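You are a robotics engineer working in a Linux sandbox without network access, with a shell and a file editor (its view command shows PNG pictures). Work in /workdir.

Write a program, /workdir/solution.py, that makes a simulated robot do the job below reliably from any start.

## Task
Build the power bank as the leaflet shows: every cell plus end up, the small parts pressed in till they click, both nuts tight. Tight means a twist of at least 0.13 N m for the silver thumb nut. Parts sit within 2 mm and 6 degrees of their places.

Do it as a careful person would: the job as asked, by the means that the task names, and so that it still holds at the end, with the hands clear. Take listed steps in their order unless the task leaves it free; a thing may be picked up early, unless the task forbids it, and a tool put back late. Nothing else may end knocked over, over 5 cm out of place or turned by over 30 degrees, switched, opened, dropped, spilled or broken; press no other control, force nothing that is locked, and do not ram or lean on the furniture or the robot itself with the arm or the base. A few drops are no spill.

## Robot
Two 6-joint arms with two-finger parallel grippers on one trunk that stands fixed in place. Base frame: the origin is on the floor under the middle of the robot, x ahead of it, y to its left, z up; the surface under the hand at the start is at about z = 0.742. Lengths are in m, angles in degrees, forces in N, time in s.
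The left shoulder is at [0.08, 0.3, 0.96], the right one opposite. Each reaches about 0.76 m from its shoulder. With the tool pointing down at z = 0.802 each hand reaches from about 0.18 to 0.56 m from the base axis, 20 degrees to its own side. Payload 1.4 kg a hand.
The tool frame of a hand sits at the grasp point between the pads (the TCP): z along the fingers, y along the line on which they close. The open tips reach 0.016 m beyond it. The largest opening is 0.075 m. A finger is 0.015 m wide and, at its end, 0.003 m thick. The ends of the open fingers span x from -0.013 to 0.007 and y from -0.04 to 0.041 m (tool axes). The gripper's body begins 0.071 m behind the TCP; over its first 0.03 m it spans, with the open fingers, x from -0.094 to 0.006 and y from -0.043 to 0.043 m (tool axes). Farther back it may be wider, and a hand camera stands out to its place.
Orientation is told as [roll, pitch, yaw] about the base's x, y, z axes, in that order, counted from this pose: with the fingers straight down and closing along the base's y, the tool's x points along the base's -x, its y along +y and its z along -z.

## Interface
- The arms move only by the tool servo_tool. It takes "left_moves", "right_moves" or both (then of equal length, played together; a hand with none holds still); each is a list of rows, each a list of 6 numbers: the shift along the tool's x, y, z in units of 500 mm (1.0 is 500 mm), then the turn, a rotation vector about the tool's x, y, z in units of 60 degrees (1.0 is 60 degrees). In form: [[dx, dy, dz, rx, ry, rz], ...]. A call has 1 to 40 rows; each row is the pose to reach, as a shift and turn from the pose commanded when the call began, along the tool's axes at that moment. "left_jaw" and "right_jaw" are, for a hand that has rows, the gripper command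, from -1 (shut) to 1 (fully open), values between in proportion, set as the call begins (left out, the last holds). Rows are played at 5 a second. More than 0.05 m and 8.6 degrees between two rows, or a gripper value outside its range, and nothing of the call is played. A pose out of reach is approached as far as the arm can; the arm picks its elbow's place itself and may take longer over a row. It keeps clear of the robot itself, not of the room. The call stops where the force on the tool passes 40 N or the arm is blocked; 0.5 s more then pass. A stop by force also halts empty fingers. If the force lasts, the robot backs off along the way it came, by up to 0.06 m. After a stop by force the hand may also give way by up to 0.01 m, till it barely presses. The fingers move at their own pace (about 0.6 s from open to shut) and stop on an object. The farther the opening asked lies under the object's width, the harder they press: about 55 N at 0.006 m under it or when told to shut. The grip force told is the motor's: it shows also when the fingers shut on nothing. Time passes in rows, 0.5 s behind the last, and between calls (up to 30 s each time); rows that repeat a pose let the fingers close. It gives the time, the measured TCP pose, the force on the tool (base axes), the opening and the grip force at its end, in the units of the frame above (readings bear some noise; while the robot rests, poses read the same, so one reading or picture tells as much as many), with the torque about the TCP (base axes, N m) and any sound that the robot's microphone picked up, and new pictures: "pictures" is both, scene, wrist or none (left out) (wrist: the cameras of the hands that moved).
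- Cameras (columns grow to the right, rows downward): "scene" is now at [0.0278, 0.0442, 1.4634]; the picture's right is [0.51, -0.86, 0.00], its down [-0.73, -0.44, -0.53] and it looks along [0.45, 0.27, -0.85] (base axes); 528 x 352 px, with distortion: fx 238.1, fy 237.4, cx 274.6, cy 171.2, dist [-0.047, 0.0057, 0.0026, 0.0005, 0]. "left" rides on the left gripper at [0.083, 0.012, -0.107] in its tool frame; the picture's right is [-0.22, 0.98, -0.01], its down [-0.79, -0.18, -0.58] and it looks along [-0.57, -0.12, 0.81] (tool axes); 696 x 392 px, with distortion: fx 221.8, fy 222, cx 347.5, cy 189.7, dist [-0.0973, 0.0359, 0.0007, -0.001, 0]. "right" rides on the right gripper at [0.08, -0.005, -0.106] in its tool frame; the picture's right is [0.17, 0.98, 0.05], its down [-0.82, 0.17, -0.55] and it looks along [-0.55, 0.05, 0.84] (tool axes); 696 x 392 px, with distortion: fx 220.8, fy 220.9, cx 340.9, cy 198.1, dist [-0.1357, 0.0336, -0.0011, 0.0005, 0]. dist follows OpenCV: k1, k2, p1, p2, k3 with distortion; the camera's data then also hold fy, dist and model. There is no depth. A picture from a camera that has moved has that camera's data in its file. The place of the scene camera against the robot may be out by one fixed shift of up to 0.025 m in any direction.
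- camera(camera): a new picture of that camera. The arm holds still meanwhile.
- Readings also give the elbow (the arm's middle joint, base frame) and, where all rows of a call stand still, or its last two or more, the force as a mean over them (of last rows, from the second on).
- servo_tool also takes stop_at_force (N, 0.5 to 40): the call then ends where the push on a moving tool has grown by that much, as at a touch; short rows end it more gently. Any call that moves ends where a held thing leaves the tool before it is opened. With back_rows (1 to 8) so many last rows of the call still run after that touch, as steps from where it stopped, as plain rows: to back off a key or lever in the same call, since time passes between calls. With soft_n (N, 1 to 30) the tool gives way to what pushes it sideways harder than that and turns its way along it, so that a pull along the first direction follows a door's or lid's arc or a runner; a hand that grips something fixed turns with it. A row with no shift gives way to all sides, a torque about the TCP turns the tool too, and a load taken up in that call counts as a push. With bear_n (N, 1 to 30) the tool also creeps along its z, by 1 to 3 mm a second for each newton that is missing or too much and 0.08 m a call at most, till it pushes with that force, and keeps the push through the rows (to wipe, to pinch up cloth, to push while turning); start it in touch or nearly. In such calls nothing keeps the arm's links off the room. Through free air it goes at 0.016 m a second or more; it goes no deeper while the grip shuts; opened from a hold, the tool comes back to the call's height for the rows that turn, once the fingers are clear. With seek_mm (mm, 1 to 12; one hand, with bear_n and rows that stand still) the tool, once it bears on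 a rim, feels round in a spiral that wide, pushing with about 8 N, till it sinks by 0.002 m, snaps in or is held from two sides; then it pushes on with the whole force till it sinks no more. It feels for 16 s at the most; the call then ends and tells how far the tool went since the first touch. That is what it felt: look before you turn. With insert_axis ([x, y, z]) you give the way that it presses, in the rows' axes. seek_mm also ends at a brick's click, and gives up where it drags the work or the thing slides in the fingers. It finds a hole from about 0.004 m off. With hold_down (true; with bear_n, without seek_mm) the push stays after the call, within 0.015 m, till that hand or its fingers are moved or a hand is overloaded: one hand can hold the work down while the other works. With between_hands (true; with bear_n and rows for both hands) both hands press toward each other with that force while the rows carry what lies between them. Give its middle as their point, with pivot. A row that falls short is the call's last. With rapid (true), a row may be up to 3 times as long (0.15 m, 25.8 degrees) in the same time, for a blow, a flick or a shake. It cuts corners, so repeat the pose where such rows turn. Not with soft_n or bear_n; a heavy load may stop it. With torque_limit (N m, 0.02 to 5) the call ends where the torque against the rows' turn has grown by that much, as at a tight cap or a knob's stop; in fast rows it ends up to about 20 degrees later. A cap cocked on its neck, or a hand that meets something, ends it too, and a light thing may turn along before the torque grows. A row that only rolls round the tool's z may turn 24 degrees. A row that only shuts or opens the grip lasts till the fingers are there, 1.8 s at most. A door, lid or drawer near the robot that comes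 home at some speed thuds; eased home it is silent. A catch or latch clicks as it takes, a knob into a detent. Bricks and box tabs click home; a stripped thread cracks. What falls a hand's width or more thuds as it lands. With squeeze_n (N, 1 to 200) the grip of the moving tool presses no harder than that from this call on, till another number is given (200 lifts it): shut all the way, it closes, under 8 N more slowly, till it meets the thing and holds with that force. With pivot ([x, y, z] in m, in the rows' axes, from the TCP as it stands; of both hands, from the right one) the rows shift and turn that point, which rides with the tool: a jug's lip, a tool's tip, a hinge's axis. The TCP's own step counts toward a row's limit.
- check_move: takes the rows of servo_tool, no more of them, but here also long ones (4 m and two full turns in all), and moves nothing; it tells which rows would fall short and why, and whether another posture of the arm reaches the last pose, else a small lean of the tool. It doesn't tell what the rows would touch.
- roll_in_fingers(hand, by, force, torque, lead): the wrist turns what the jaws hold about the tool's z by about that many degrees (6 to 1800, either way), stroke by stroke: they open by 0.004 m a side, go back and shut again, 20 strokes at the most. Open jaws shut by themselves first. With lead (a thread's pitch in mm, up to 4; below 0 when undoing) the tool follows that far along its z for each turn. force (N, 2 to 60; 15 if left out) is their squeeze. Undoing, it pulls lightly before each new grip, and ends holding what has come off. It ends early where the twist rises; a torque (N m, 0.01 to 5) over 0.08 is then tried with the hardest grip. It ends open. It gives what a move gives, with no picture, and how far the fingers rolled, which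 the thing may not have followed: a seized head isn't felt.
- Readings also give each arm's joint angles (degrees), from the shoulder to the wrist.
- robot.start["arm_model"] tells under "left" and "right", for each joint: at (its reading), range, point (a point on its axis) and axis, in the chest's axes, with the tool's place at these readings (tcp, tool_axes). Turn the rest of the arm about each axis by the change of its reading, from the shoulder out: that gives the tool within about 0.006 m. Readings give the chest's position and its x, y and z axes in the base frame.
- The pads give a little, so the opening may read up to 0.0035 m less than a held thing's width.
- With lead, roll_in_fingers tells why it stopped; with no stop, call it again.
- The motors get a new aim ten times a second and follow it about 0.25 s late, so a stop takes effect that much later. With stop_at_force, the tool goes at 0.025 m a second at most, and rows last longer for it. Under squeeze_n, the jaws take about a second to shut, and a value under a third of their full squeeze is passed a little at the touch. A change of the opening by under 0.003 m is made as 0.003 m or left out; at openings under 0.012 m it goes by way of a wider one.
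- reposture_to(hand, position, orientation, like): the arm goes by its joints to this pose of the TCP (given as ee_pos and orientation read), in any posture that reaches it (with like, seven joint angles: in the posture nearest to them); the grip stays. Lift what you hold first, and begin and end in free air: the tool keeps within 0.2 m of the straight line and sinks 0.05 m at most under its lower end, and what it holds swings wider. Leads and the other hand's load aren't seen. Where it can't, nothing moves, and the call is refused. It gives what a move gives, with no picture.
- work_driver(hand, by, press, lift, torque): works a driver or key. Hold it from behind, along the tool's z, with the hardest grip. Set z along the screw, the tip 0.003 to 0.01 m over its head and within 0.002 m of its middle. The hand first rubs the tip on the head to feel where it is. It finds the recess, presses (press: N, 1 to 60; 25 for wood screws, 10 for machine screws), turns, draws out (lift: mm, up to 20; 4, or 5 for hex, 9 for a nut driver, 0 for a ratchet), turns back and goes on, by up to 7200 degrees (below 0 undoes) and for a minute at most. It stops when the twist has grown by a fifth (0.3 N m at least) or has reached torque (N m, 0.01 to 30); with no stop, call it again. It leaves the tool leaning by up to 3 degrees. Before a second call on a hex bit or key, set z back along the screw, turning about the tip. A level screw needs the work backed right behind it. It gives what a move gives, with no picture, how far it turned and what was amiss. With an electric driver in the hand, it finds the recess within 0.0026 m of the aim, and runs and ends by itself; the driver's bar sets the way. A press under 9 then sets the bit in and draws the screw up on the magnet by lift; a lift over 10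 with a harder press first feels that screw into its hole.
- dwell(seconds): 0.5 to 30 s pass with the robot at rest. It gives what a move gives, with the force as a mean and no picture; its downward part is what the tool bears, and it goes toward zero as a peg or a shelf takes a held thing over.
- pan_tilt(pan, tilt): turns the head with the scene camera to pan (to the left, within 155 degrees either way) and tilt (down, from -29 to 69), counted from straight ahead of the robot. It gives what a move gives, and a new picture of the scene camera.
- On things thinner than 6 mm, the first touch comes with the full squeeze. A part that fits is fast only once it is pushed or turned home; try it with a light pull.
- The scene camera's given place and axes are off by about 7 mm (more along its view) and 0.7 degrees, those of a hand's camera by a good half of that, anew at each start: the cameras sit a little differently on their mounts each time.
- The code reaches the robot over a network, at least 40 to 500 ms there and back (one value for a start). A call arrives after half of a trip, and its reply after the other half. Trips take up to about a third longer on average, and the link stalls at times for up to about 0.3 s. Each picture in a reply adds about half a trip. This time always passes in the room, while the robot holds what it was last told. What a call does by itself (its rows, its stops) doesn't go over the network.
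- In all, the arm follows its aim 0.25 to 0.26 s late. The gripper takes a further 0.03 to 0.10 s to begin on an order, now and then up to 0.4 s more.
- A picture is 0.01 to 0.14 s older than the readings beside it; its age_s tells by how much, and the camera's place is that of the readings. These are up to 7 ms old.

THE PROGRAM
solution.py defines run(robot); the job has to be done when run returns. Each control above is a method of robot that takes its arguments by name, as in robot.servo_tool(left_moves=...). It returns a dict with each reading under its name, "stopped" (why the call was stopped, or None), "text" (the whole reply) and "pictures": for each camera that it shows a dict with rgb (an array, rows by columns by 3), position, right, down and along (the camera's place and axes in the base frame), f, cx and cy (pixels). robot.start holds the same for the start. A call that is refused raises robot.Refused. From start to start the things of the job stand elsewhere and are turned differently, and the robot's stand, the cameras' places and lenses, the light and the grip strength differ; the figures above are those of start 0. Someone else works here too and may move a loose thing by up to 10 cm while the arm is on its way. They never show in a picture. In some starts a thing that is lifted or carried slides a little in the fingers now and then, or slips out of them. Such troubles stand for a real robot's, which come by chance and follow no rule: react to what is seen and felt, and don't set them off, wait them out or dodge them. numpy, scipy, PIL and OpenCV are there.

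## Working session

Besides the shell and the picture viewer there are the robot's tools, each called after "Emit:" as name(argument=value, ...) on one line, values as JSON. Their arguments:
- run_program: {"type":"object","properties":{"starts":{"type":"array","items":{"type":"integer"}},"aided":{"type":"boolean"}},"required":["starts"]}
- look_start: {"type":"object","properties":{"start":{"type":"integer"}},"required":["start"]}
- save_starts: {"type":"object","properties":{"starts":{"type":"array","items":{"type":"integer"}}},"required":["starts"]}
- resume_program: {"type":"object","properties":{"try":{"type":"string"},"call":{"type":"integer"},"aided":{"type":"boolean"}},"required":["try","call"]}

Start 0 reads:
time: 0.0
left_ee_pos: [0.2599, 0.2966, 1.0105]
left_orientation: [-0.4, 0.0, -0.1]
left_force: [-1.1, -0.2, 0.7]
left_ft_torque: [0.02, -0.01, -0.01]
left_finger_gap: 0.0749
left_gripper_force: 0.1
left_joint angles: [0.6, -5.8, 0.0, 103.2, 82.6, 89.6, 0.5]
left_elbow: [0.0529, 0.2998, 1.223]
right_ee_pos: [0.2727, 0.002, 0.9707]
right_orientation: [0.4, -0.3, 0.4]
right_force: [0.0, 0.1, -0.6]
right_ft_torque: [-0.02, 0.01, -0.03]
right_finger_gap: 0.0749
right_gripper_force: 0.1
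right_joint angles: [49.6, 27.7, 0.0, 72.1, 79.7, 90.0, 49.2]
right_elbow: [0.152, -0.1912, 1.1937]
chest position: [0.0001, 0.0, 0.9599]
chest axes: [[1.0, 0.0, 0.0], [0.0, 1.0, 0.0], [0.0, 0.0, 1.0]]
head pan, tilt: [30.9, 58.3]
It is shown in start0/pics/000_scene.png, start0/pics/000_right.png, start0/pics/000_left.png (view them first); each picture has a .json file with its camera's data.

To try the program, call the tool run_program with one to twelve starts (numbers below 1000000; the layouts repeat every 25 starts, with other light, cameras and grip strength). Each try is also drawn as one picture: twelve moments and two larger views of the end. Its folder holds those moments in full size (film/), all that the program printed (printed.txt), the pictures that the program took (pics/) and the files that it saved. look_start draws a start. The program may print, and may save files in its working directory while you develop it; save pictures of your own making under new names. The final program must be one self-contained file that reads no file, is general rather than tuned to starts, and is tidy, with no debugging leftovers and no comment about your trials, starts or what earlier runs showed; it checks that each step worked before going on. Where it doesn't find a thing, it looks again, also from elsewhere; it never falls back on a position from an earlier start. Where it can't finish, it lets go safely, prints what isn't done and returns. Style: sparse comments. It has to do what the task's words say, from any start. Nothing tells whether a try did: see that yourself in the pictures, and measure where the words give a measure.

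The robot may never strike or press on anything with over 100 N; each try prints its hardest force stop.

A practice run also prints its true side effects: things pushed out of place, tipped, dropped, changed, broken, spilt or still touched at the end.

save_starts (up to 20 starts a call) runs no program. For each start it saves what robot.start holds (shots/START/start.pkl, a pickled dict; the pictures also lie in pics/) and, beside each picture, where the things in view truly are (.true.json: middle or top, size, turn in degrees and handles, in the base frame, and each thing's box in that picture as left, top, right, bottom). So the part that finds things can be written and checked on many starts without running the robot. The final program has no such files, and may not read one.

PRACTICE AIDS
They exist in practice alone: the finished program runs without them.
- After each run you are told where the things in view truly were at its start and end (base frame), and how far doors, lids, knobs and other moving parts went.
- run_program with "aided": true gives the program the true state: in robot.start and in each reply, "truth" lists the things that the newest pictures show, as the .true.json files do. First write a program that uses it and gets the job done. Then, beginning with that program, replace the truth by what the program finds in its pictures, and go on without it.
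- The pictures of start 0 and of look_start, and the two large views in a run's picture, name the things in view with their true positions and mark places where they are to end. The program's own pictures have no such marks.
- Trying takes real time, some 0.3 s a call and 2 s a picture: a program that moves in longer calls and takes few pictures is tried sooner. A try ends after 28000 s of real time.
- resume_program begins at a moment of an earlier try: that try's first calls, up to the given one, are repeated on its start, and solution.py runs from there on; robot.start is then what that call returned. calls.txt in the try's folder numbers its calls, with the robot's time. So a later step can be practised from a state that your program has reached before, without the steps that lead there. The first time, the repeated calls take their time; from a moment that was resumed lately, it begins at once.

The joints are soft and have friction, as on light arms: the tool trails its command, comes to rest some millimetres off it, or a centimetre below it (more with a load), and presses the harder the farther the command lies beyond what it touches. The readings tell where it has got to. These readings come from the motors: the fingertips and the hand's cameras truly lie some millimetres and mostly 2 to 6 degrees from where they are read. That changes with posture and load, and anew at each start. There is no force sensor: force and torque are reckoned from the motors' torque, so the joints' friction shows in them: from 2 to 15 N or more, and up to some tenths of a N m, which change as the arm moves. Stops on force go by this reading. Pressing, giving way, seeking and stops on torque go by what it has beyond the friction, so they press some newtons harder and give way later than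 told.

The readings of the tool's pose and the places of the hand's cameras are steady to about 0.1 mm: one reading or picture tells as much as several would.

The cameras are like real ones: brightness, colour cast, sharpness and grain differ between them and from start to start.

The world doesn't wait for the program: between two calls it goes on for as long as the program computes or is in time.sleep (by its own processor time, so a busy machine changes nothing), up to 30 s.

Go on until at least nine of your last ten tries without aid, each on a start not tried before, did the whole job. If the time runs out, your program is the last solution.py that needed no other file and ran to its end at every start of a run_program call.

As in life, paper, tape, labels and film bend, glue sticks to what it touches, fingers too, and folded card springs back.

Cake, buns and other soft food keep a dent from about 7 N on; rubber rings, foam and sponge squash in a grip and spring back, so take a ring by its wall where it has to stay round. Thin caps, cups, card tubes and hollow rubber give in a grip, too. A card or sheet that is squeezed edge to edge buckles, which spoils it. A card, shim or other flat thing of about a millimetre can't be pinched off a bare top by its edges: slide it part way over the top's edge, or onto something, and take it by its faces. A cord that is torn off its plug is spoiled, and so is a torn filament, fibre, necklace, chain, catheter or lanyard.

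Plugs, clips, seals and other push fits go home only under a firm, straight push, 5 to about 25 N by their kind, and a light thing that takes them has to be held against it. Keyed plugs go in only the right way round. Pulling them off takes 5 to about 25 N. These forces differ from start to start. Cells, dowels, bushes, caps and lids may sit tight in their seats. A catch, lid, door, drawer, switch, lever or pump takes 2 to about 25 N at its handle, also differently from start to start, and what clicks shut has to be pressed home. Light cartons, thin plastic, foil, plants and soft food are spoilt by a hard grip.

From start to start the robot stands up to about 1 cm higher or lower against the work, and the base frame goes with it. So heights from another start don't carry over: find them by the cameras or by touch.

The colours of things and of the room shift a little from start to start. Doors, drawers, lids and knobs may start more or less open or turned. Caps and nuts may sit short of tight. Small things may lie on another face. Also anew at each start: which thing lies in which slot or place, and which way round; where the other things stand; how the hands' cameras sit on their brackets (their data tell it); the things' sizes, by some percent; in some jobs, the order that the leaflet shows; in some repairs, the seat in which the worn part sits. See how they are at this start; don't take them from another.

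```bash
cd /workdir; ls -laR . | head -50; cat start0/pics/*.json; nproc; free -g; python3 -V
```

```text
.:
total 16
drwxr-xr-x  4 agent agent 4096 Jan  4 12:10 .
drwxr-xr-x 22 root  root  4096 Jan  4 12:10 ..
drwxr-xr-x  2 agent agent 4096 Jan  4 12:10 pics
drwxr-xr-x  3 agent agent 4096 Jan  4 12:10 start0

./pics:
total 8
drwxr-xr-x 2 agent agent 4096 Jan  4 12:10 .
drwxr-xr-x 4 agent agent 4096 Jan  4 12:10 ..

./start0:
total 12
drwxr-xr-x 3 agent agent 4096 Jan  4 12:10 .
drwxr-xr-x 4 agent agent 4096 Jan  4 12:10 ..
drwxr-xr-x 2 agent agent 4096 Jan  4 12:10 pics

./start0/pics:
total 1096
drwxr-xr-x 2 agent agent   4096 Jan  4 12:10 .
drwxr-xr-x 3 agent agent   4096 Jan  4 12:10 ..
-rw-r--r-- 1 agent agent    277 Jan  1  1970 000_left.json
-rw-r--r-- 1 agent agent 392333 Jan  1  1970 000_left.png
-rw-r--r-- 1 agent agent    275 Jan  1  1970 000_right.json
-rw-r--r-- 1 agent agent 399124 Jan  1  1970 000_right.png
-rw-r--r-- 1 agent agent    274 Jan  1  1970 000_scene.json
-rw-r--r-- 1 agent agent 305161 Jan  1  1970 000_scene.png
{"position": [0.176, 0.3102, 1.1168], "right": [0.2231, 0.9749, -0.0014], "down": [0.7931, -0.1806, 0.5816], "along": [0.5667, -0.1308, -0.8134], "f": 221.8, "cx": 347.5, "cy": 189.7, "fy": 222.0, "dist": [-0.0973, 0.0359, 0.0007, -0.001, 0], "model": "radial", "age_s": 0.046}{"position": [0.193, -0.0041, 1.0767], "right": [-0.1731, 0.9841, -0.0421], "down": [0.817, 0.1672, 0.5518], "along": [0.55, 0.0611, -0.8329], "f": 220.8, "cx": 340.9, "cy": 198.1, "fy": 220.9, "dist": [-0.1357, 0.0336, -0.0011, 0.0005, 0], "model": "radial", "age_s": 0.045}{"position": [0.0278, 0.0442, 1.4634], "right": [0.5134, -0.8581, 0.0], "down": [-0.7301, -0.4368, -0.5256], "along": [0.451, 0.2698, -0.8508], "f": 238.1, "cx": 274.6, "cy": 171.2, "fy": 237.4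, "dist": [-0.047, 0.0057, 0.0026, 0.0005, 0], "model": "radial", "age_s": 0.032}2
               total        used        free      shared  buff/cache   available
Mem:               3           0           3           0           0           3
Swap:              0           0           0
Python 3.13.15
```

View /workdir/start0/pics/000_scene.png

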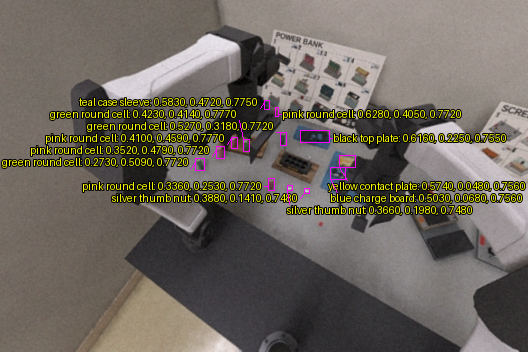

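View /workdir/start0/pics/000_right.png

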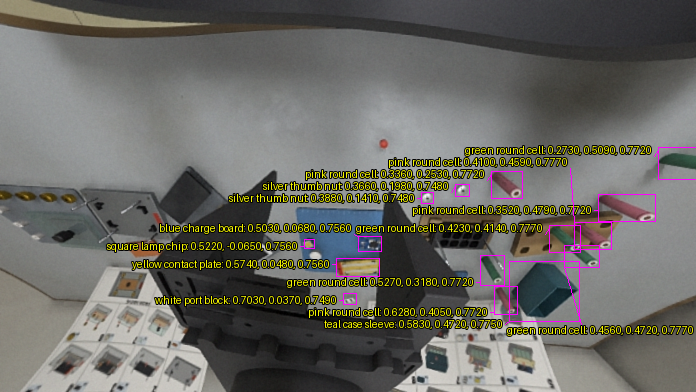

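View /workdir/start0/pics/000_left.png

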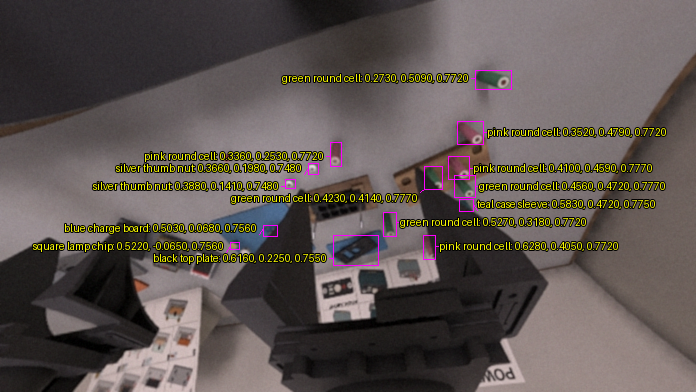

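Emit:
save_starts(starts=[0,1,2,3,4,5,6,7,8,9,10,11])

```text
shots/0: start.pkl, pics/000_scene.true.json, pics/000_right.true.json, pics/000_left.true.json
shots/1: start.pkl, pics/000_scene.true.json, pics/000_right.true.json, pics/000_left.true.json
shots/2: start.pkl, pics/000_scene.true.json, pics/000_right.true.json, pics/000_left.true.json
shots/3: start.pkl, pics/000_scene.true.json, pics/000_right.true.json, pics/000_left.true.json
shots/4: start.pkl, pics/000_scene.true.json, pics/000_right.true.json, pics/000_left.true.json
shots/5: start.pkl, pics/000_scene.true.json, pics/000_right.true.json, pics/000_left.true.json
shots/6: start.pkl, pics/000_scene.true.json, pics/000_right.true.json, pics/000_left.true.json
shots/7: start.pkl, pics/000_scene.true.json, pics/000_right.true.json, pics/000_left.true.json
shots/8: start.pkl, pics/000_scene.true.json, pics/000_right.true.json, pics/000_left.true.json
shots/9: start.pkl, pics/000_scene.true.json, pics/000_right.true.json, pics/000_left.true.json
shots/10: start.pkl, pics/000_scene.true.json, pics/000_right.true.json, pics/000_left.true.json
shots/11: start.pkl, pics/000_scene.true.json, pics/000_right.true.json, pics/000_left.true.json
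```

Emit:
look_start(start=1)

```text
time: 0.0
left_ee_pos: [0.1576, 0.5404, 0.9959]
left_orientation: [0.5, 0.3, 0.2]
left_force: [0.5, -0.7, -0.4]
left_ft_torque: [0.01, 0.01, 0.02]
left_finger_gap: 0.0751
left_gripper_force: 0.2
left_joint angles: [-59.2, 1.3, 0.0, 99.7, 78.7, 90.6, -59.0]
left_elbow: [0.0728, 0.322, 1.2239]
right_ee_pos: [0.2716, 0.0188, 0.9626]
right_orientation: [0.4, 0.2, 0.2]
right_force: [0.0, -0.1, -0.5]
right_ft_torque: [0.01, 0.01, -0.02]
right_finger_gap: 0.0751
right_gripper_force: 0.0
right_joint angles: [51.1, 31.1, 0.0, 68.8, 79.9, 89.6, 50.9]
right_elbow: [0.158, -0.178, 1.1862]
chest position: [0.0001, 0.0, 0.9601]
chest axes: [[1.0, -0.0003, 0.0], [0.0003, 1.0, 0.0], [0.0, 0.0, 1.0]]
head pan, tilt: [27.7, 55.9]
pictures: runs/002_start1/pics/000_scene.png, runs/002_start1/pics/000_right.png, runs/002_start1/pics/000_left.png
```

```bash
cd /workdir; ls -R shots/0; for f in shots/0/pics/*.true.json; do echo $f; cat $f; echo; done; python3 -c "
import pickle
d=pickle.load(open('shots/0/start.pkl','rb'))
for k,v in d.items():
    if k!='pictures': print(k,repr(v))
    else:
        for c,p in v.items(): print(c,{a:(b if a!='rgb' else (b.shape,b.dtype)) for a,b in p.items()})
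"; pip list 2>/dev/null; which gcc g++ cc clang
```

```text
shots/0:
pics
start.pkl

shots/0/pics:
000_left.json
000_left.png
000_left.true.json
000_right.json
000_right.png
000_right.true.json
000_scene.json
000_scene.png
000_scene.true.json
shots/0/pics/000_left.true.json
{"time_s": 0.0, "things": [{"name": "pink round cell", "centre": [0.352, 0.479, 0.772], "size": [0.017, 0.017, 0.061], "yaw": -164.0, "tilt": 0, "foot_top_z": [0.742, 0.803], "box": [457, 121, 483, 144]}, {"name": "pink round cell", "centre": [0.628, 0.405, 0.772], "size": [0.017, 0.017, 0.061], "yaw": -110.0, "tilt": 0, "foot_top_z": [0.742, 0.803], "box": [423, 235, 435, 259]}, {"name": "pink round cell", "centre": [0.41, 0.459, 0.777], "size": [0.017, 0.017, 0.061], "yaw": -52.0, "tilt": 0, "foot_top_z": [0.746, 0.808], "box": [448, 156, 469, 179]}, {"name": "pink round cell", "centre": [0.336, 0.253, 0.772], "size": [0.017, 0.017, 0.061], "yaw": -50.0, "tilt": 0, "foot_top_z": [0.742, 0.803], "box": [330, 142, 341, 166]}, {"name": "green round cell", "centre": [0.456, 0.472, 0.777], "size": [0.017, 0.017, 0.061], "yaw": -120.0, "tilt": 0, "foot_top_z": [0.746, 0.808], "box": [454, 175, 475, 197]}, {"name": "green round cell", "centre": [0.527, 0.318, 0.772], "size": [0.017, 0.017, 0.061], "yaw": 95.0, "tilt": 0, "foot_top_z": [0.742, 0.803], "box": [383, 212, 396, 236]}, {"name": "green round cell", "centre": [0.273, 0.509, 0.772], "size": [0.017, 0.017, 0.061], "yaw": 155.0, "tilt": 0, "foot_top_z": [0.742, 0.803], "box": [475, 70, 511, 89]}, {"name": "green round cell", "centre": [0.423, 0.414, 0.777], "size": [0.017, 0.017, 0.061], "yaw": -56.0, "tilt": 0, "foot_top_z": [0.746, 0.808], "box": [424, 166, 442, 189]}, {"name": "teal case sleeve", "centre": [0.583, 0.472, 0.775], "size": [0.11, 0.051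, 0.066], "yaw": -2.0, "tilt": 0, "foot_top_z": [0.742, 0.808], "box": [459, 199, 473, 211]}, {"name": "yellow contact plate", "centre": [0.574, 0.048, 0.756], "size": [0.1, 0.042, 0.006], "yaw": -74.0, "tilt": 0, "foot_top_z": [0.753, 0.759]}, {"name": "black top plate", "centre": [0.616, 0.225, 0.755], "size": [0.11, 0.051, 0.006], "yaw": -63.0, "tilt": 0, "foot_top_z": [0.752, 0.758], "box": [333, 235, 378, 265]}, {"name": "blue charge board", "centre": [0.503, 0.068, 0.756], "size": [0.066, 0.034, 0.006], "yaw": 88.0, "tilt": 0, "foot_top_z": [0.753, 0.759], "box": [263, 225, 277, 236]}, {"name": "white port block", "centre": [0.703, 0.037, 0.749], "size": [0.015, 0.028, 0.014], "yaw": -147.0, "tilt": 0, "foot_top_z": [0.742, 0.756]}, {"name": "square lamp chip", "centre": [0.522, -0.065, 0.756], "size": [0.017, 0.017, 0.006], "yaw": 122.0, "tilt": 0, "foot_top_z": [0.753, 0.759], "box": [230, 242, 239, 249]}, {"name": "silver thumb nut", "centre": [0.388, 0.141, 0.748], "size": [0.019, 0.019, 0.012], "yaw": 63.0, "tilt": 0, "foot_top_z": [0.742, 0.754], "box": [285, 179, 295, 188]}, {"name": "silver thumb nut", "centre": [0.366, 0.198, 0.748], "size": [0.019, 0.019, 0.012], "yaw": -158.0, "tilt": 0, "foot_top_z": [0.742, 0.754], "box": [308, 163, 318, 174]}]}
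shots/0/pics/000_right.true.json
{"time_s": 0.0, "things": [{"name": "pink round cell", "centre": [0.352, 0.479, 0.772], "size": [0.017, 0.017, 0.061], "yaw": -164.0, "tilt": 0, "foot_top_z": [0.742, 0.803], "box": [598, 194, 655, 221]}, {"name": "pink round cell", "centre": [0.628, 0.405, 0.772], "size": [0.017, 0.017, 0.061], "yaw": -110.0, "tilt": 0, "foot_top_z": [0.742, 0.803], "box": [494, 286, 517, 314]}, {"name": "pink round cell", "centre": [0.41, 0.459, 0.777], "size": [0.017, 0.017, 0.061], "yaw": -52.0, "tilt": 0, "foot_top_z": [0.746, 0.808], "box": [574, 222, 611, 249]}, {"name": "pink round cell", "centre": [0.336, 0.253, 0.772], "size": [0.017, 0.017, 0.061], "yaw": -50.0, "tilt": 0, "foot_top_z": [0.742, 0.803], "box": [491, 171, 522, 198]}, {"name": "green round cell", "centre": [0.456, 0.472, 0.777], "size": [0.017, 0.017, 0.061], "yaw": -120.0, "tilt": 0, "foot_top_z": [0.746, 0.808], "box": [564, 245, 599, 267]}, {"name": "green round cell", "centre": [0.527, 0.318, 0.772], "size": [0.017, 0.017, 0.061], "yaw": 95.0, "tilt": 0, "foot_top_z": [0.742, 0.803], "box": [480, 255, 504, 285]}, {"name": "green round cell", "centre": [0.273, 0.509, 0.772], "size": [0.017, 0.017, 0.061], "yaw": 155.0, "tilt": 0, "foot_top_z": [0.742, 0.803], "box": [658, 147, 795, 179]}, {"name": "green round cell", "centre": [0.423, 0.414, 0.777], "size": [0.017, 0.017, 0.061], "yaw": -56.0, "tilt": 0, "foot_top_z": [0.746, 0.808], "box": [549, 225, 580, 252]}, {"name": "teal case sleeve", "centre": [0.583, 0.472, 0.775], "size": [0.11, 0.051, 0.066], "yaw": -2.0, "tilt": 0, "foot_top_z": [0.742, 0.808], "box": [509, 261, 579, 321]}, {"name": "yellow contact plate", "centre": [0.574, 0.048, 0.756], "size": [0.1, 0.042, 0.006], "yaw": -74.0, "tilt": 0, "foot_top_z": [0.753, 0.759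], "box": [336, 258, 379, 276]}, {"name": "black top plate", "centre": [0.616, 0.225, 0.755], "size": [0.11, 0.051, 0.006], "yaw": -63.0, "tilt": 0, "foot_top_z": [0.752, 0.758]}, {"name": "blue charge board", "centre": [0.503, 0.068, 0.756], "size": [0.066, 0.034, 0.006], "yaw": 88.0, "tilt": 0, "foot_top_z": [0.753, 0.759], "box": [358, 236, 381, 251]}, {"name": "white port block", "centre": [0.703, 0.037, 0.749], "size": [0.015, 0.028, 0.014], "yaw": -147.0, "tilt": 0, "foot_top_z": [0.742, 0.756], "box": [343, 293, 356, 304]}, {"name": "square lamp chip", "centre": [0.522, -0.065, 0.756], "size": [0.017, 0.017, 0.006], "yaw": 122.0, "tilt": 0, "foot_top_z": [0.753, 0.759], "box": [304, 239, 314, 248]}, {"name": "silver thumb nut", "centre": [0.388, 0.141, 0.748], "size": [0.019, 0.019, 0.012], "yaw": 63.0, "tilt": 0, "foot_top_z": [0.742, 0.754], "box": [421, 192, 433, 203]}, {"name": "silver thumb nut", "centre": [0.366, 0.198, 0.748], "size": [0.019, 0.019, 0.012], "yaw": -158.0, "tilt": 0, "foot_top_z": [0.742, 0.754], "box": [455, 184, 469, 196]}]}
shots/0/pics/000_scene.true.json
{"time_s": 0.0, "things": [{"name": "pink round cell", "centre": [0.352, 0.479, 0.772], "size": [0.017, 0.017, 0.061], "yaw": -164.0, "tilt": 0, "foot_top_z": [0.742, 0.803], "box": [216, 146, 224, 158]}, {"name": "pink round cell", "centre": [0.628, 0.405, 0.772], "size": [0.017, 0.017, 0.061], "yaw": -110.0, "tilt": 0, "foot_top_z": [0.742, 0.803], "box": [275, 107, 278, 116]}, {"name": "pink round cell", "centre": [0.41, 0.459, 0.777], "size": [0.017, 0.017, 0.061], "yaw": -52.0, "tilt": 0, "foot_top_z": [0.746, 0.808], "box": [231, 137, 237, 148]}, {"name": "pink round cell", "centre": [0.336, 0.253, 0.772], "size": [0.017, 0.017, 0.061], "yaw": -50.0, "tilt": 0, "foot_top_z": [0.742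, 0.803], "box": [268, 178, 274, 190]}, {"name": "green round cell", "centre": [0.456, 0.472, 0.777], "size": [0.017, 0.017, 0.061], "yaw": -120.0, "tilt": 0, "foot_top_z": [0.746, 0.808]}, {"name": "green round cell", "centre": [0.527, 0.318, 0.772], "size": [0.017, 0.017, 0.061], "yaw": 95.0, "tilt": 0, "foot_top_z": [0.742, 0.803], "box": [280, 132, 286, 145]}, {"name": "green round cell", "centre": [0.273, 0.509, 0.772], "size": [0.017, 0.017, 0.061], "yaw": 155.0, "tilt": 0, "foot_top_z": [0.742, 0.803], "box": [195, 158, 204, 170]}, {"name": "green round cell", "centre": [0.423, 0.414, 0.777], "size": [0.017, 0.017, 0.061], "yaw": -56.0, "tilt": 0, "foot_top_z": [0.746, 0.808], "box": [243, 139, 249, 151]}, {"name": "teal case sleeve", "centre": [0.583, 0.472, 0.775], "size": [0.11, 0.051, 0.066], "yaw": -2.0, "tilt": 0, "foot_top_z": [0.742, 0.808], "box": [264, 100, 269, 109]}, {"name": "yellow contact plate", "centre": [0.574, 0.048, 0.756], "size": [0.1, 0.042, 0.006], "yaw": -74.0, "tilt": 0, "foot_top_z": [0.753, 0.759], "box": [339, 155, 355, 167]}, {"name": "black top plate", "centre": [0.616, 0.225, 0.755], "size": [0.11, 0.051, 0.006], "yaw": -63.0, "tilt": 0, "foot_top_z": [0.752, 0.758], "box": [300, 130, 329, 142]}, {"name": "blue charge board", "centre": [0.503, 0.068, 0.756], "size": [0.066, 0.034, 0.006], "yaw": 88.0, "tilt": 0, "foot_top_z": [0.753, 0.759], "box": [330, 167, 345, 179]}, {"name": "white port block", "centre": [0.703, 0.037, 0.749], "size": [0.015, 0.028, 0.014], "yaw": -147.0, "tilt": 0, "foot_top_z": [0.742, 0.756]}, {"name": "square lamp chip", "centre": [0.522, -0.065, 0.756], "size": [0.017, 0.017, 0.006], "yaw": 122.0, "tilt": 0, "foot_top_z": [0.753, 0.759]}, {"name": "silver thumb nut", "centre": [0.388, 0.141, 0.748], "size":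 [0.019, 0.019, 0.012], "yaw": 63.0, "tilt": 0, "foot_top_z": [0.742, 0.754], "box": [304, 188, 309, 193]}, {"name": "silver thumb nut", "centre": [0.366, 0.198, 0.748], "size": [0.019, 0.019, 0.012], "yaw": -158.0, "tilt": 0, "foot_top_z": [0.742, 0.754], "box": [287, 185, 292, 190]}]}
stopped None
text 'time: 0.0\nleft_ee_pos: [0.2599, 0.2966, 1.0105]\nleft_orientation: [-0.4, 0.0, -0.1]\nleft_force: [-1.1, -0.2, 0.7]\nleft_ft_torque: [0.02, -0.01, -0.01]\nleft_finger_gap: 0.0749\nleft_gripper_force: 0.1\nleft_joint angles: [0.6, -5.8, 0.0, 103.2, 82.6, 89.6, 0.5]\nleft_elbow: [0.0529, 0.2998, 1.223]\nright_ee_pos: [0.2727, 0.002, 0.9707]\nright_orientation: [0.4, -0.3, 0.4]\nright_force: [0.0, 0.1, -0.6]\nright_ft_torque: [-0.02, 0.01, -0.03]\nright_finger_gap: 0.0749\nright_gripper_force: 0.1\nright_joint angles: [49.6, 27.7, 0.0, 72.1, 79.7, 90.0, 49.2]\nright_elbow: [0.152, -0.1912, 1.1937]\nchest position: [0.0001, 0.0, 0.9599]\nchest axes: [[1.0, 0.0, 0.0], [0.0, 1.0, 0.0], [0.0, 0.0, 1.0]]\nhead pan, tilt: [30.9, 58.3]'
time 0.0
left_ee_pos [0.2599, 0.2966, 1.0105]
left_orientation [-0.4, 0.0, -0.1]
left_force [-1.1, -0.2, 0.7]
left_ft_torque [0.02, -0.01, -0.01]
left_finger_gap 0.0749
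left_gripper_force 0.1
left_joint angles [0.6, -5.8, 0.0, 103.2, 82.6, 89.6, 0.5]
left_elbow [0.0529, 0.2998, 1.223]
right_ee_pos [0.2727, 0.002, 0.9707]
right_orientation [0.4, -0.3, 0.4]
right_force [0.0, 0.1, -0.6]
right_ft_torque [-0.02, 0.01, -0.03]
right_finger_gap 0.0749
right_gripper_force 0.1
right_joint angles [49.6, 27.7, 0.0, 72.1, 79.7, 90.0, 49.2]
right_elbow [0.152, -0.1912, 1.1937]
chest position [0.0001, 0.0, 0.9599]
chest axes [[1.0, 0.0, 0.0], [0.0, 1.0, 0.0], [0.0, 0.0, 1.0]]
head pan, tilt [30.9, 58.3]
scene {'position': array([0.0278, 0.0442, 1.4634]), 'right': array([ 0.5134, -0.8581,  0.    ]), 'down': array([-0.7301, -0.4368, -0.5256]), 'along': array([ 0.451 ,  0.2698, -0.8508]), 'f': 238.1, 'cx': 274.6, 'cy': 171.2, 'fy': 237.4, 'dist': array([-0.047 ,  0.0057,  0.0026,  0.0005,  0.    ]), 'model': 'radial', 'age_s': 0.032, 'rgb': ((352, 528, 3), dtype('uint8'))}
right {'position': array([ 0.193 , -0.0041,  1.0767]), 'right': array([-0.1731,  0.9841, -0.0421]), 'down': array([0.817 , 0.1672, 0.5518]), 'along': array([ 0.55  ,  0.0611, -0.8329]), 'f': 220.8, 'cx': 340.9, 'cy': 198.1, 'fy': 220.9, 'dist': array([-0.1357,  0.0336, -0.0011,  0.0005,  0.    ]), 'model': 'radial', 'age_s': 0.045, 'rgb': ((392, 696, 3), dtype('uint8'))}
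left {'position': array([0.176 , 0.3102, 1.1168]), 'right': array([ 0.2231,  0.9749, -0.0014]), 'down': array([ 0.7931, -0.1806,  0.5816]), 'along': array([ 0.5667, -0.1308, -0.8134]), 'f': 221.8, 'cx': 347.5, 'cy': 189.7, 'fy': 222.0, 'dist': array([-0.0973,  0.0359,  0.0007, -0.001 ,  0.    ]), 'model': 'radial', 'age_s': 0.046, 'rgb': ((392, 696, 3), dtype('uint8'))}
arm_model {'left': {'at': [0.63, -5.84, 0.0, 103.19, 82.62, 89.64, 0.52], 'range': [[-148.0, 173.0], [-88.0, 118.0], [0.0, 0.0], [2.0, 175.0], [-88.0, 88.0], [2.0, 178.0], [-118.0, 118.0]], 'point': [[0.06, 0.3, -0.0409], [0.08, 0.2998, 0.0], [0.08, 0.2998, 0.0], [0.0532, 0.3001, 0.2626], [0.3038, 0.2973, 0.2908], [0.3433, 0.2969, 0.2168], [0.3038, 0.2971, 0.1815]], 'axis': [[0.0, 0.0, -1.0], [0.011, 0.9999, 0.0], [0.0, 0.0, 0.0], [0.011, 0.9999, 0.0], [0.011, 0.9999, 0.0], [0.9999, -0.011, 0.0004], [-0.0004, 0.0063, 1.0]], 'slides': [False, False, False, False, False, False, False], 'tcp': [0.2599, 0.2964, 0.0505], 'tool_axes': [[-1.0, 0.0019, -0.0004], [0.0019, 1.0, -0.0063], [0.0004, -0.0063, -1.0]]}, 'right': {'at': [49.63, 27.7, 0.0, 72.11, 79.66, 89.95, 49.24], 'range': [[-148.0, 173.0], [-88.0, 118.0], [0.0, 0.0], [2.0, 175.0], [-88.0, 88.0], [2.0, 178.0], [-118.0, 118.0]], 'point': [[0.06, -0.3, -0.0409], [0.0729, -0.2847, 0.0], [0.0729, -0.2847, 0.0], [0.1524, -0.1912, 0.2337], [0.3154, 0.0005, 0.2511], [0.3415, 0.0311, 0.1775], [0.3161, 0.0012, 0.1418]], 'axis': [[0.0, 0.0, 1.0], [-0.7618, 0.6478, 0.0], [0.0, 0.0, 0.0], [-0.7618, 0.6478, 0.0], [-0.7618, 0.6478, 0.0], [-0.6477, -0.7618, -0.0093], [0.0054, 0.0076, -1.0]], 'slides': [False, False, False, False, False, False, False], 'tcp': [0.2728, 0.0019, 0.0106], 'tool_axes': [[-1.0, -0.0068, -0.0054], [-0.0068, 0.9999, 0.0076], [0.0054, 0.0076,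 -1.0]]}}which: no gcc in (/usr/local/sbin:/usr/local/bin:/usr/sbin:/usr/bin:/sbin:/bin)
which: no g++ in (/usr/local/sbin:/usr/local/bin:/usr/sbin:/usr/bin:/sbin:/bin)
which: no cc in (/usr/local/sbin:/usr/local/bin:/usr/sbin:/usr/bin:/sbin:/bin)
which: no clang in (/usr/local/sbin:/usr/local/bin:/usr/sbin:/usr/bin:/sbin:/bin)
```

View /workdir/runs/002_start1/pics/000_scene.png

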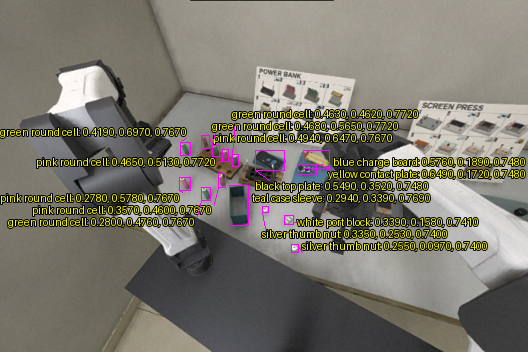

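View /workdir/runs/002_start1/pics/000_right.png

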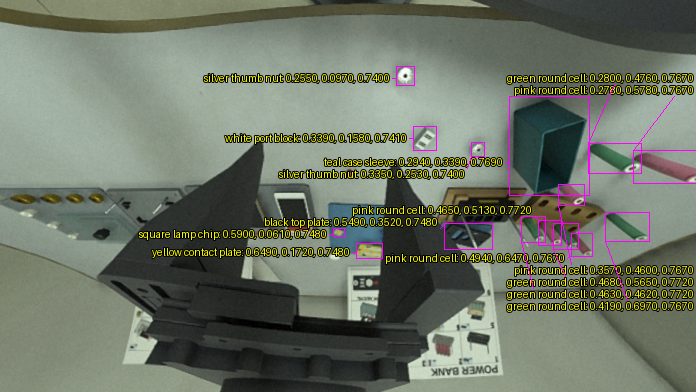

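Emit:
save_starts(starts=[12,13,14,15,16,17,18,19,20,21,22,23,24])

```text
shots/12: start.pkl, pics/000_scene.true.json, pics/000_right.true.json, pics/000_left.true.json
shots/13: start.pkl, pics/000_scene.true.json, pics/000_right.true.json, pics/000_left.true.json
shots/14: start.pkl, pics/000_scene.true.json, pics/000_right.true.json, pics/000_left.true.json
shots/15: start.pkl, pics/000_scene.true.json, pics/000_right.true.json, pics/000_left.true.json
shots/16: start.pkl, pics/000_scene.true.json, pics/000_right.true.json, pics/000_left.true.json
shots/17: start.pkl, pics/000_scene.true.json, pics/000_right.true.json, pics/000_left.true.json
shots/18: start.pkl, pics/000_scene.true.json, pics/000_right.true.json, pics/000_left.true.json
shots/19: start.pkl, pics/000_scene.true.json, pics/000_right.true.json, pics/000_left.true.json
shots/20: start.pkl, pics/000_scene.true.json, pics/000_right.true.json, pics/000_left.true.json
shots/21: start.pkl, pics/000_scene.true.json, pics/000_right.true.json, pics/000_left.true.json
shots/22: start.pkl, pics/000_scene.true.json, pics/000_right.true.json, pics/000_left.true.json
shots/23: start.pkl, pics/000_scene.true.json, pics/000_right.true.json, pics/000_left.true.json
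shots/24: start.pkl, pics/000_scene.true.json, pics/000_right.true.json, pics/000_left.true.json
```

```bash
cd /workdir; python3 -c "
import cv2,numpy,scipy,PIL;print(cv2.__version__,numpy.__version__,scipy.__version__,PIL.__version__)
import pkgutil;print([m.name for m in pkgutil.iter_modules() if 'site-packages' in str(m.module_finder)])
"
mkdir -p v; python3 -c "
import pickle,cv2,numpy as np
ims=[]
for s in range(4):
    d=pickle.load(open(f'shots/{s}/start.pkl','rb'))
    ims.append(cv2.resize(d['pictures']['scene']['rgb'][...,::-1],None,fx=1.8,fy=1.8,interpolation=cv2.INTER_CUBIC))
cv2.imwrite('v/a.png',np.vstack([np.hstack(ims[:2]),np.hstack(ims[2:])]))
"
```

```text
4.12.0 2.3.5 1.16.1 12.3.0
['OpenGL', 'PIL', 'absl', 'etils', 'fsspec', 'glfw', 'importlib_resources', 'mujoco', 'numpy', 'scipy', 'typing_extensions', 'zipp']
```

View /workdir/v/a.png

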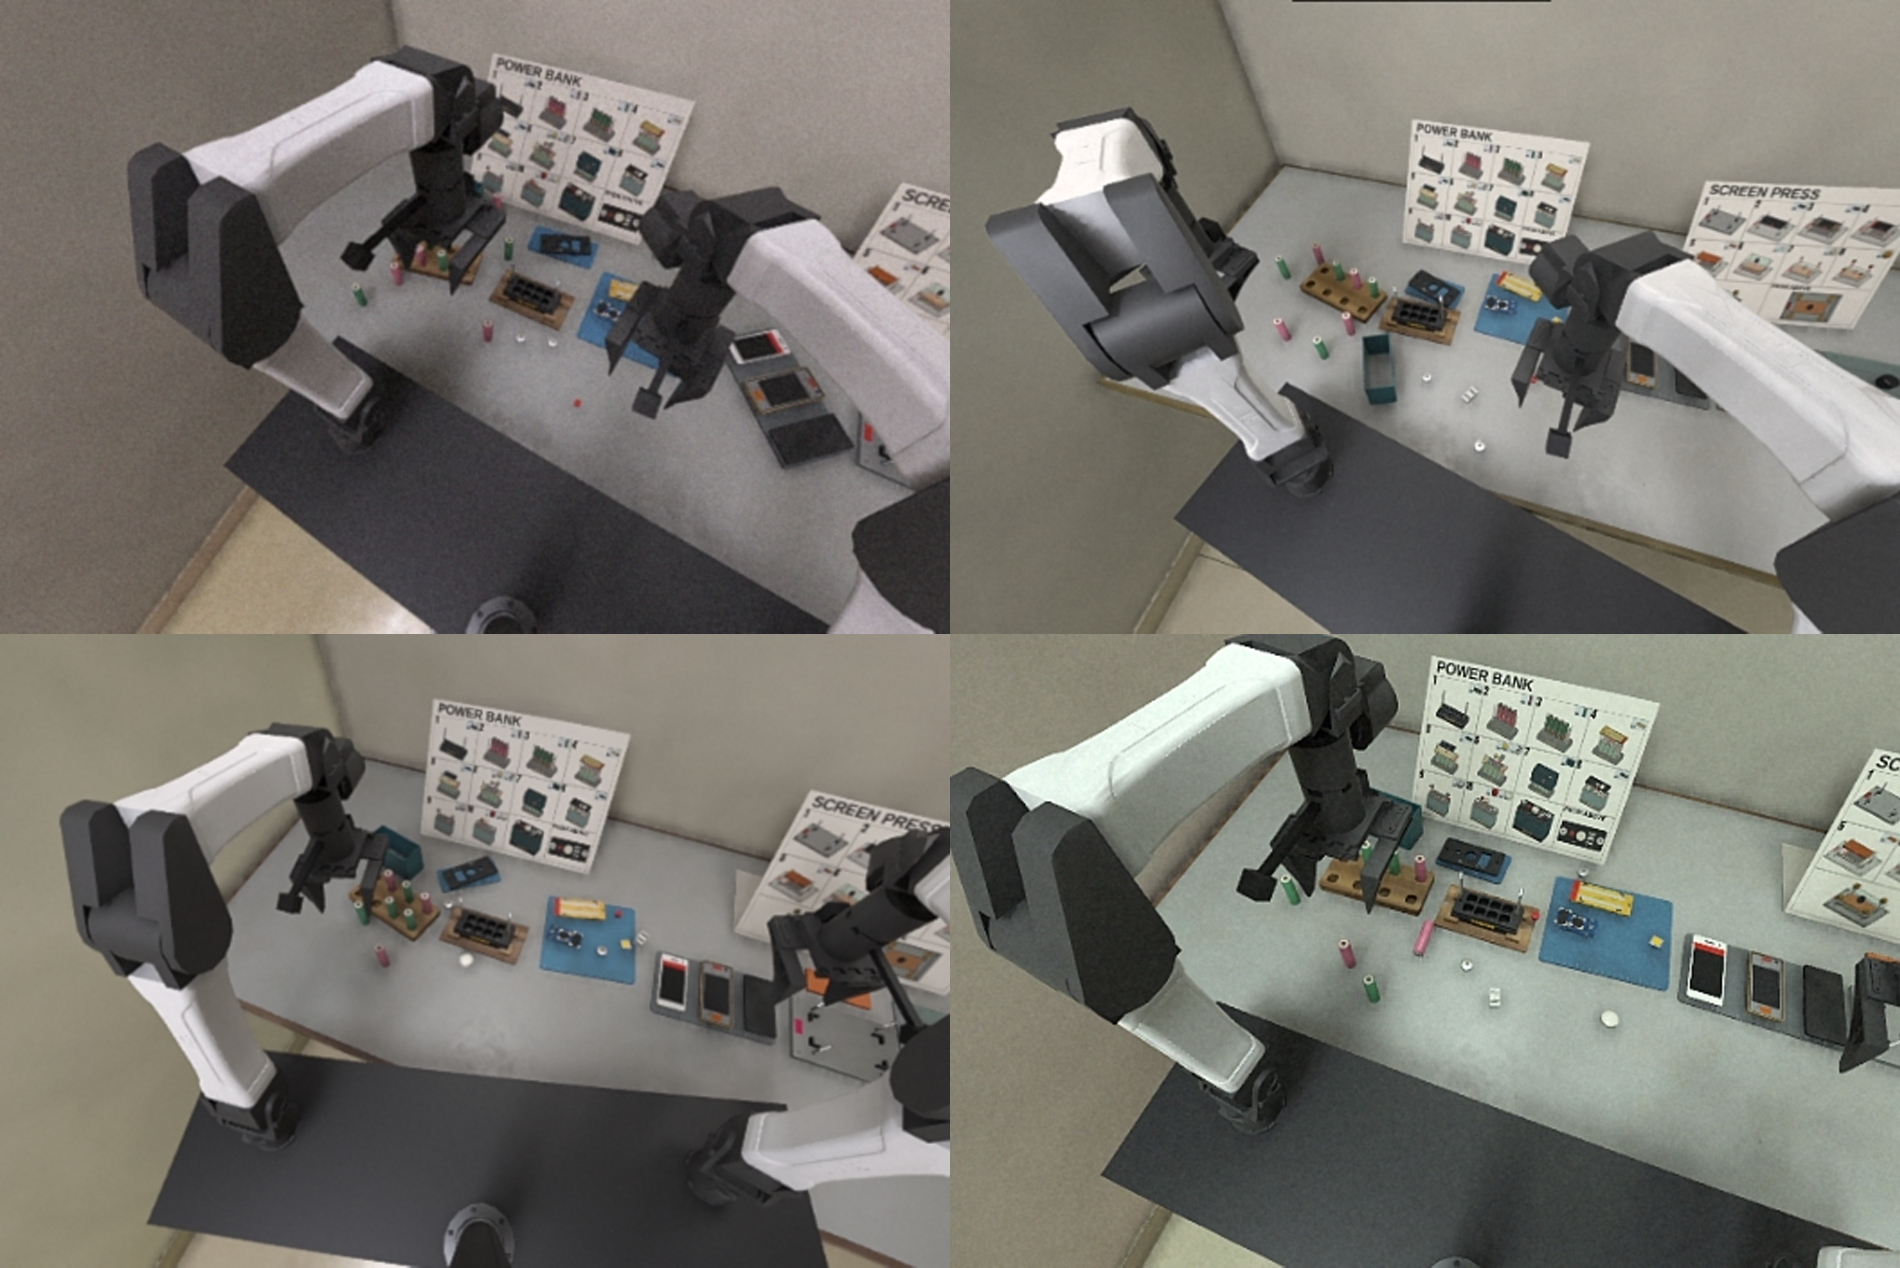

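```bash
cd /workdir; cat > tab.py <<'E'
import json,glob,sys
def things(s):
    out={}
    for f in glob.glob(f'shots/{s}/pics/*.true.json'):
        for t in json.load(open(f))['things']:
            out[(t['name'],tuple(t['centre']))]=t
    return sorted(out.values(),key=lambda t:t['name'])
if __name__=='__main__':
    from collections import defaultdict
    D=defaultdict(list)
    for s in range(25):
        for t in things(s): D[t['name']].append((s,t))
    for n,l in D.items():
        print('==',n,len(l), set(k for s,t in l for k in t))
        if 'cell' in n:
            print(' lying',[(s,t['centre'],t['tilt']) for s,t in l if t['tilt']>0]); print(set(tuple(t['size']) for s,t in l)); continue
        print('; '.join(f"{s}:{t['centre'][0]*1000:.0f},{t['centre'][1]*1000:.0f} y{t['yaw']:.0f}"+(f" T{t['tilt']}" if t['tilt'] else '') for s,t in l))
        print(sorted(set(tuple(int(round(x*1000)) for x in t['size']) for s,t in l)))
E
python3 tab.py
```

```text
== black top plate 25 {'foot_top_z', 'tilt', 'box', 'centre', 'yaw', 'size', 'name'}
0:616,225 y-63; 1:549,352 y-98; 2:648,93 y121; 3:622,209 y-90; 4:604,-107 y94; 5:671,168 y-70; 6:651,104 y100; 7:654,34 y-87; 8:598,-185 y-141; 9:639,-52 y66; 10:613,131 y87; 11:564,-175 y-123; 12:659,-24 y98; 13:581,91 y-84; 14:653,92 y-87; 15:656,-7 y68; 16:562,-111 y-141; 17:556,-244 y-139; 18:587,259 y96; 19:588,242 y-75; 20:656,49 y77; 21:605,169 y85; 22:616,57 y-96; 23:681,142 y75; 24:564,68 y66
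[(109, 51, 6), (110, 51, 6), (111, 51, 6), (111, 52, 6), (112, 52, 6), (114, 53, 6), (115, 54, 6), (116, 54, 6), (118, 55, 6), (119, 56, 6), (121, 56, 6), (122, 57, 6), (123, 57, 6)]
== blue charge board 25 {'foot_top_z', 'tilt', 'box', 'centre', 'yaw', 'size', 'name'}
0:503,68 y88; 1:576,189 y105; 2:494,-126 y-107; 3:544,-15 y86; 4:507,-258 y-109; 5:630,-17 y122; 6:608,-73 y85; 7:555,-131 y-117; 8:400,-287 y-132; 9:539,-188 y92; 10:573,-32 y90; 11:391,-292 y44; 12:576,-186 y-75; 13:496,-79 y101; 14:522,-82 y56; 15:469,-162 y72; 16:424,-216 y52; 17:403,-321 y70; 18:516,34 y86; 19:550,77 y-73; 20:575,-156 y101; 21:547,11 y-75; 22:468,-131 y-104; 23:571,-51 y115; 24:481,-125 y-88
[(66, 34, 6), (67, 34, 6), (67, 35, 6), (69, 35, 6), (70, 36, 6), (71, 37, 6), (72, 37, 6), (73, 37, 6), (73, 38, 6), (74, 38, 6)]
== green round cell 100 {'foot_top_z', 'tilt', 'box', 'centre', 'yaw', 'size', 'name'}
 lying []
{(0.018, 0.018, 0.063), (0.018, 0.018, 0.065), (0.019, 0.019, 0.067), (0.017, 0.017, 0.061), (0.019, 0.019, 0.069), (0.018, 0.018, 0.064), (0.018, 0.018, 0.066), (0.019, 0.019, 0.068), (0.017, 0.017, 0.062)}
== pink round cell 100 {'foot_top_z', 'tilt', 'box', 'centre', 'yaw', 'size', 'name'}
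 lying [(3, [0.419, 0.228, 0.757], 90)]
{(0.018, 0.018, 0.063), (0.018, 0.018, 0.065), (0.019, 0.019, 0.067), (0.017, 0.017, 0.061), (0.019, 0.019, 0.069), (0.018, 0.018, 0.064), (0.018, 0.018, 0.066), (0.019, 0.019, 0.068), (0.017, 0.017, 0.062)}
== silver thumb nut 48 {'foot_top_z', 'tilt', 'box', 'centre', 'yaw', 'size', 'name'}
0:388,141 y63; 0:366,198 y-158; 1:335,253 y-35; 1:255,97 y-56; 2:555,130 y-19; 2:466,-203 y91; 3:667,-3 y-139; 3:396,139 y143; 4:503,-367 y-155; 4:353,-388 y53; 5:538,223 y80 T16; 5:540,-15 y-93; 6:438,91 y61; 7:352,-191 y-117; 7:334,35 y164; 8:374,0 y23; 8:391,-139 y63; 9:486,-334 y-35; 9:402,-80 y-14; 10:516,-128 y11; 10:428,-281 y-145; 11:366,-418 y72; 11:375,-485 y55; 12:633,-304 y-162; 12:674,-328 y-106; 13:336,-51 y-148; 13:426,-73 y12; 14:415,-8 y-80; 14:349,36 y154; 15:308,-386 y17; 15:555,-316 y31; 16:573,-203 y57; 16:491,-385 y-107; 17:381,-139 y174; 17:387,-215 y54; 18:345,81 y-64; 18:514,-60 y-119; 19:393,189 y-169; 19:413,80 y23; 20:684,-267 y-163; 20:377,-152 y84; 21:400,118 y-87; 21:371,192 y-10; 22:439,-120 y-68 T180; 22:306,-237 y-47; 23:473,-10 y171 T1; 24:495,-218 y113; 24:389,-37 y25
[(19, 19, 12), (19, 19, 13), (20, 20, 13), (21, 21, 13), (21, 21, 14)]
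== square lamp chip 22 {'foot_top_z', 'tilt', 'box', 'centre', 'yaw', 'size', 'name'}
0:522,-65 y122; 1:590,61 y70; 2:486,-254 y101; 3:553,-157 y-106; 4:468,-391 y81; 7:510,-267 y50; 8:331,-384 y53; 9:506,-322 y80; 10:575,-183 y-91; 11:328,-404 y63; 12:578,-324 y-97; 13:490,-222 y-93; 14:473,-218 y53; 15:456,-309 y-110; 16:359,-330 y-131; 17:312,-430 y-104; 18:469,-90 y-136; 19:561,-61 y64; 21:539,-122 y77; 22:416,-248 y-143; 23:573,-191 y-64; 24:480,-264 y-73
[(17, 17, 6), (18, 18, 6), (19, 19, 6)]
== teal case sleeve 25 {'foot_top_z', 'tilt', 'box', 'centre', 'yaw', 'size', 'name'}
0:583,472 y-2; 1:294,339 y36; 2:671,271 y60; 3:640,390 y-97; 4:727,78 y-124; 5:621,351 y104; 6:593,325 y98; 7:650,205 y-75; 8:647,36 y-39; 9:616,159 y69; 10:467,495 y-156; 11:738,45 y-139; 12:616,164 y156; 13:631,297 y87; 14:665,334 y79; 15:586,132 y43; 16:609,86 y-133; 17:447,44 y177; 18:314,244 y-70; 19:321,302 y98; 20:509,395 y-100; 21:563,490 y-121; 22:651,232 y53; 23:661,301 y-100; 24:597,331 y-98
[(109, 51, 66), (110, 51, 66), (111, 51, 67), (111, 52, 67), (112, 52, 67), (114, 53, 68), (114, 53, 69), (115, 54, 70), (116, 54, 70), (118, 55, 71), (119, 56, 72), (121, 56, 73), (122, 57, 73), (123, 57, 74)]
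== white port block 25 {'foot_top_z', 'tilt', 'box', 'centre', 'yaw', 'size', 'name'}
0:703,37 y-147; 1:339,158 y-108; 2:506,-289 y-125 T11; 3:353,76 y-72; 4:303,-194 y-57; 5:426,42 y-10; 6:417,-34 y-38; 7:546,-277 y160; 8:270,-231 y150; 9:305,-169 y-148; 10:394,101 y-67; 11:323,-143 y160; 12:444,-79 y91; 13:662,-46 y-173; 14:387,70 y-172; 15:367,-2 y-40; 16:251,-46 y122; 17:440,-534 y163; 18:311,-119 y-52; 19:691,53 y101 T14; 20:501,-151 y33; 21:297,-51 y43; 22:385,-15 y-44; 23:438,88 y-24; 24:574,-47 y76
[(15, 28, 14), (15, 29, 14), (15, 29, 15), (16, 29, 15), (16, 30, 15), (16, 31, 16), (17, 31, 16), (17, 32, 16)]
== yellow contact plate 25 {'foot_top_z', 'tilt', 'box', 'centre', 'yaw', 'size', 'name'}
0:574,48 y-74; 1:649,172 y86; 2:569,-159 y90; 3:614,-47 y91; 4:572,-308 y95; 5:704,-18 y-93; 6:686,-89 y102; 7:615,-176 y-134; 8:448,-350 y30; 9:601,-233 y-83; 10:648,-65 y112; 11:431,-346 y-123; 12:648,-218 y94; 13:564,-115 y-81; 14:575,-142 y-120; 15:536,-205 y87; 16:469,-272 y43; 17:436,-395 y58; 18:575,-10 y73; 19:617,58 y104; 20:652,-182 y78; 21:615,-15 y-83; 22:517,-185 y-110; 23:639,-79 y-69; 24:548,-162 y82
[(99, 41, 6), (100, 41, 6), (100, 42, 6), (101, 42, 6), (102, 42, 6), (104, 43, 6), (105, 44, 6), (106, 44, 6), (108, 45, 6), (109, 45, 6), (110, 46, 6), (111, 46, 6), (113, 47, 6)]
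== white lamp dome 4 {'foot_top_z', 'tilt', 'box', 'centre', 'yaw', 'size', 'name'}
5:543,-158 y-116; 6:483,-131 y29; 20:434,-231 y-178; 23:444,-241 y-45
[(24, 24, 17), (25, 25, 18)]
== red push button 1 {'foot_top_z', 'tilt', 'centre', 'yaw', 'size', 'name'}
6:457,23 y60
[(12, 12, 13)]
```

```bash
cd /workdir; cat > solution.py <<'E'
import numpy as np, cv2, os, sys, time, pickle
from scipy.spatial.transform import Rotation as Rot
R0=np.diag([-1.,1,-1])
def rpy2R(o): return Rot.from_euler('xyz',o,degrees=True).as_matrix()@R0
def run(robot):
    print(os.getcwd(), os.listdir('.'), sys.version)
    print([a for a in dir(robot) if not a.startswith('_')])
    s=robot.start
    print(s.get('truth'))
    P={h:np.array(s[h+'_ee_pos']) for h in('left','right')}
    R={h:rpy2R(s[h+'_orientation']) for h in('left','right')}
    def go(h,p,o,pic=None,**kw):
        p=np.array(p);Rt=rpy2R(o)
        d=R[h].T@(p-P[h]); rv=Rot.from_matrix(R[h].T@Rt).as_rotvec(degrees=True)
        n=int(max(np.linalg.norm(d)/0.02,np.linalg.norm(rv)/6))+1
        rows=[list(d*k/n/0.5)+list(rv*k/n/60) for k in range(1,n+1)]
        rows+=[rows[-1]]*2
        if pic: kw['pictures']=pic
        r=robot.servo_tool(**{h+'_moves':rows},**kw)
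        P[h]=p;R[h]=Rt
        print(p,o,'->',r[h+'_ee_pos'],r[h+'_orientation'],r[h+'_force'],r['stopped'],r[h+'_joint angles'])
        return r
    r=go('left',[0.5,0.25,0.98],[0,-45,0],'both')
    print(r['text']);print({k:v for k,v in r.items() if k not in('pictures','text')})
    go('left',[0.62,0.25,1.0],[0,-70,0],'both')
E
python3 - <<'E'
import pickle,numpy as np,cv2
d=pickle.load(open('/workdir/shots/3/start.pkl','rb'));p=d['pictures']['scene']
K=np.array([[p['f'],0,p['cx']],[0,p['fy'],p['cy']],[0,0,1]])
for u in [((1413-950)/1.8,(812-634)/1.8),((1607-950)/1.8,(866-634)/1.8),((1487-950)/1.8,(912-634)/1.8)]:
    n=cv2.undistortPoints(np.array([[u]],float),K,p['dist'])[0,0]
    r=p['right']*n[0]+p['down']*n[1]+p['along'];print(p['position']+r*(0.745-p['position'][2])/r[2])
E
```

```text
[0.70561823 0.37069586 0.745     ]
[ 0.70648382 -0.03615171  0.745     ]
[0.52099086 0.14594565 0.745     ]
```

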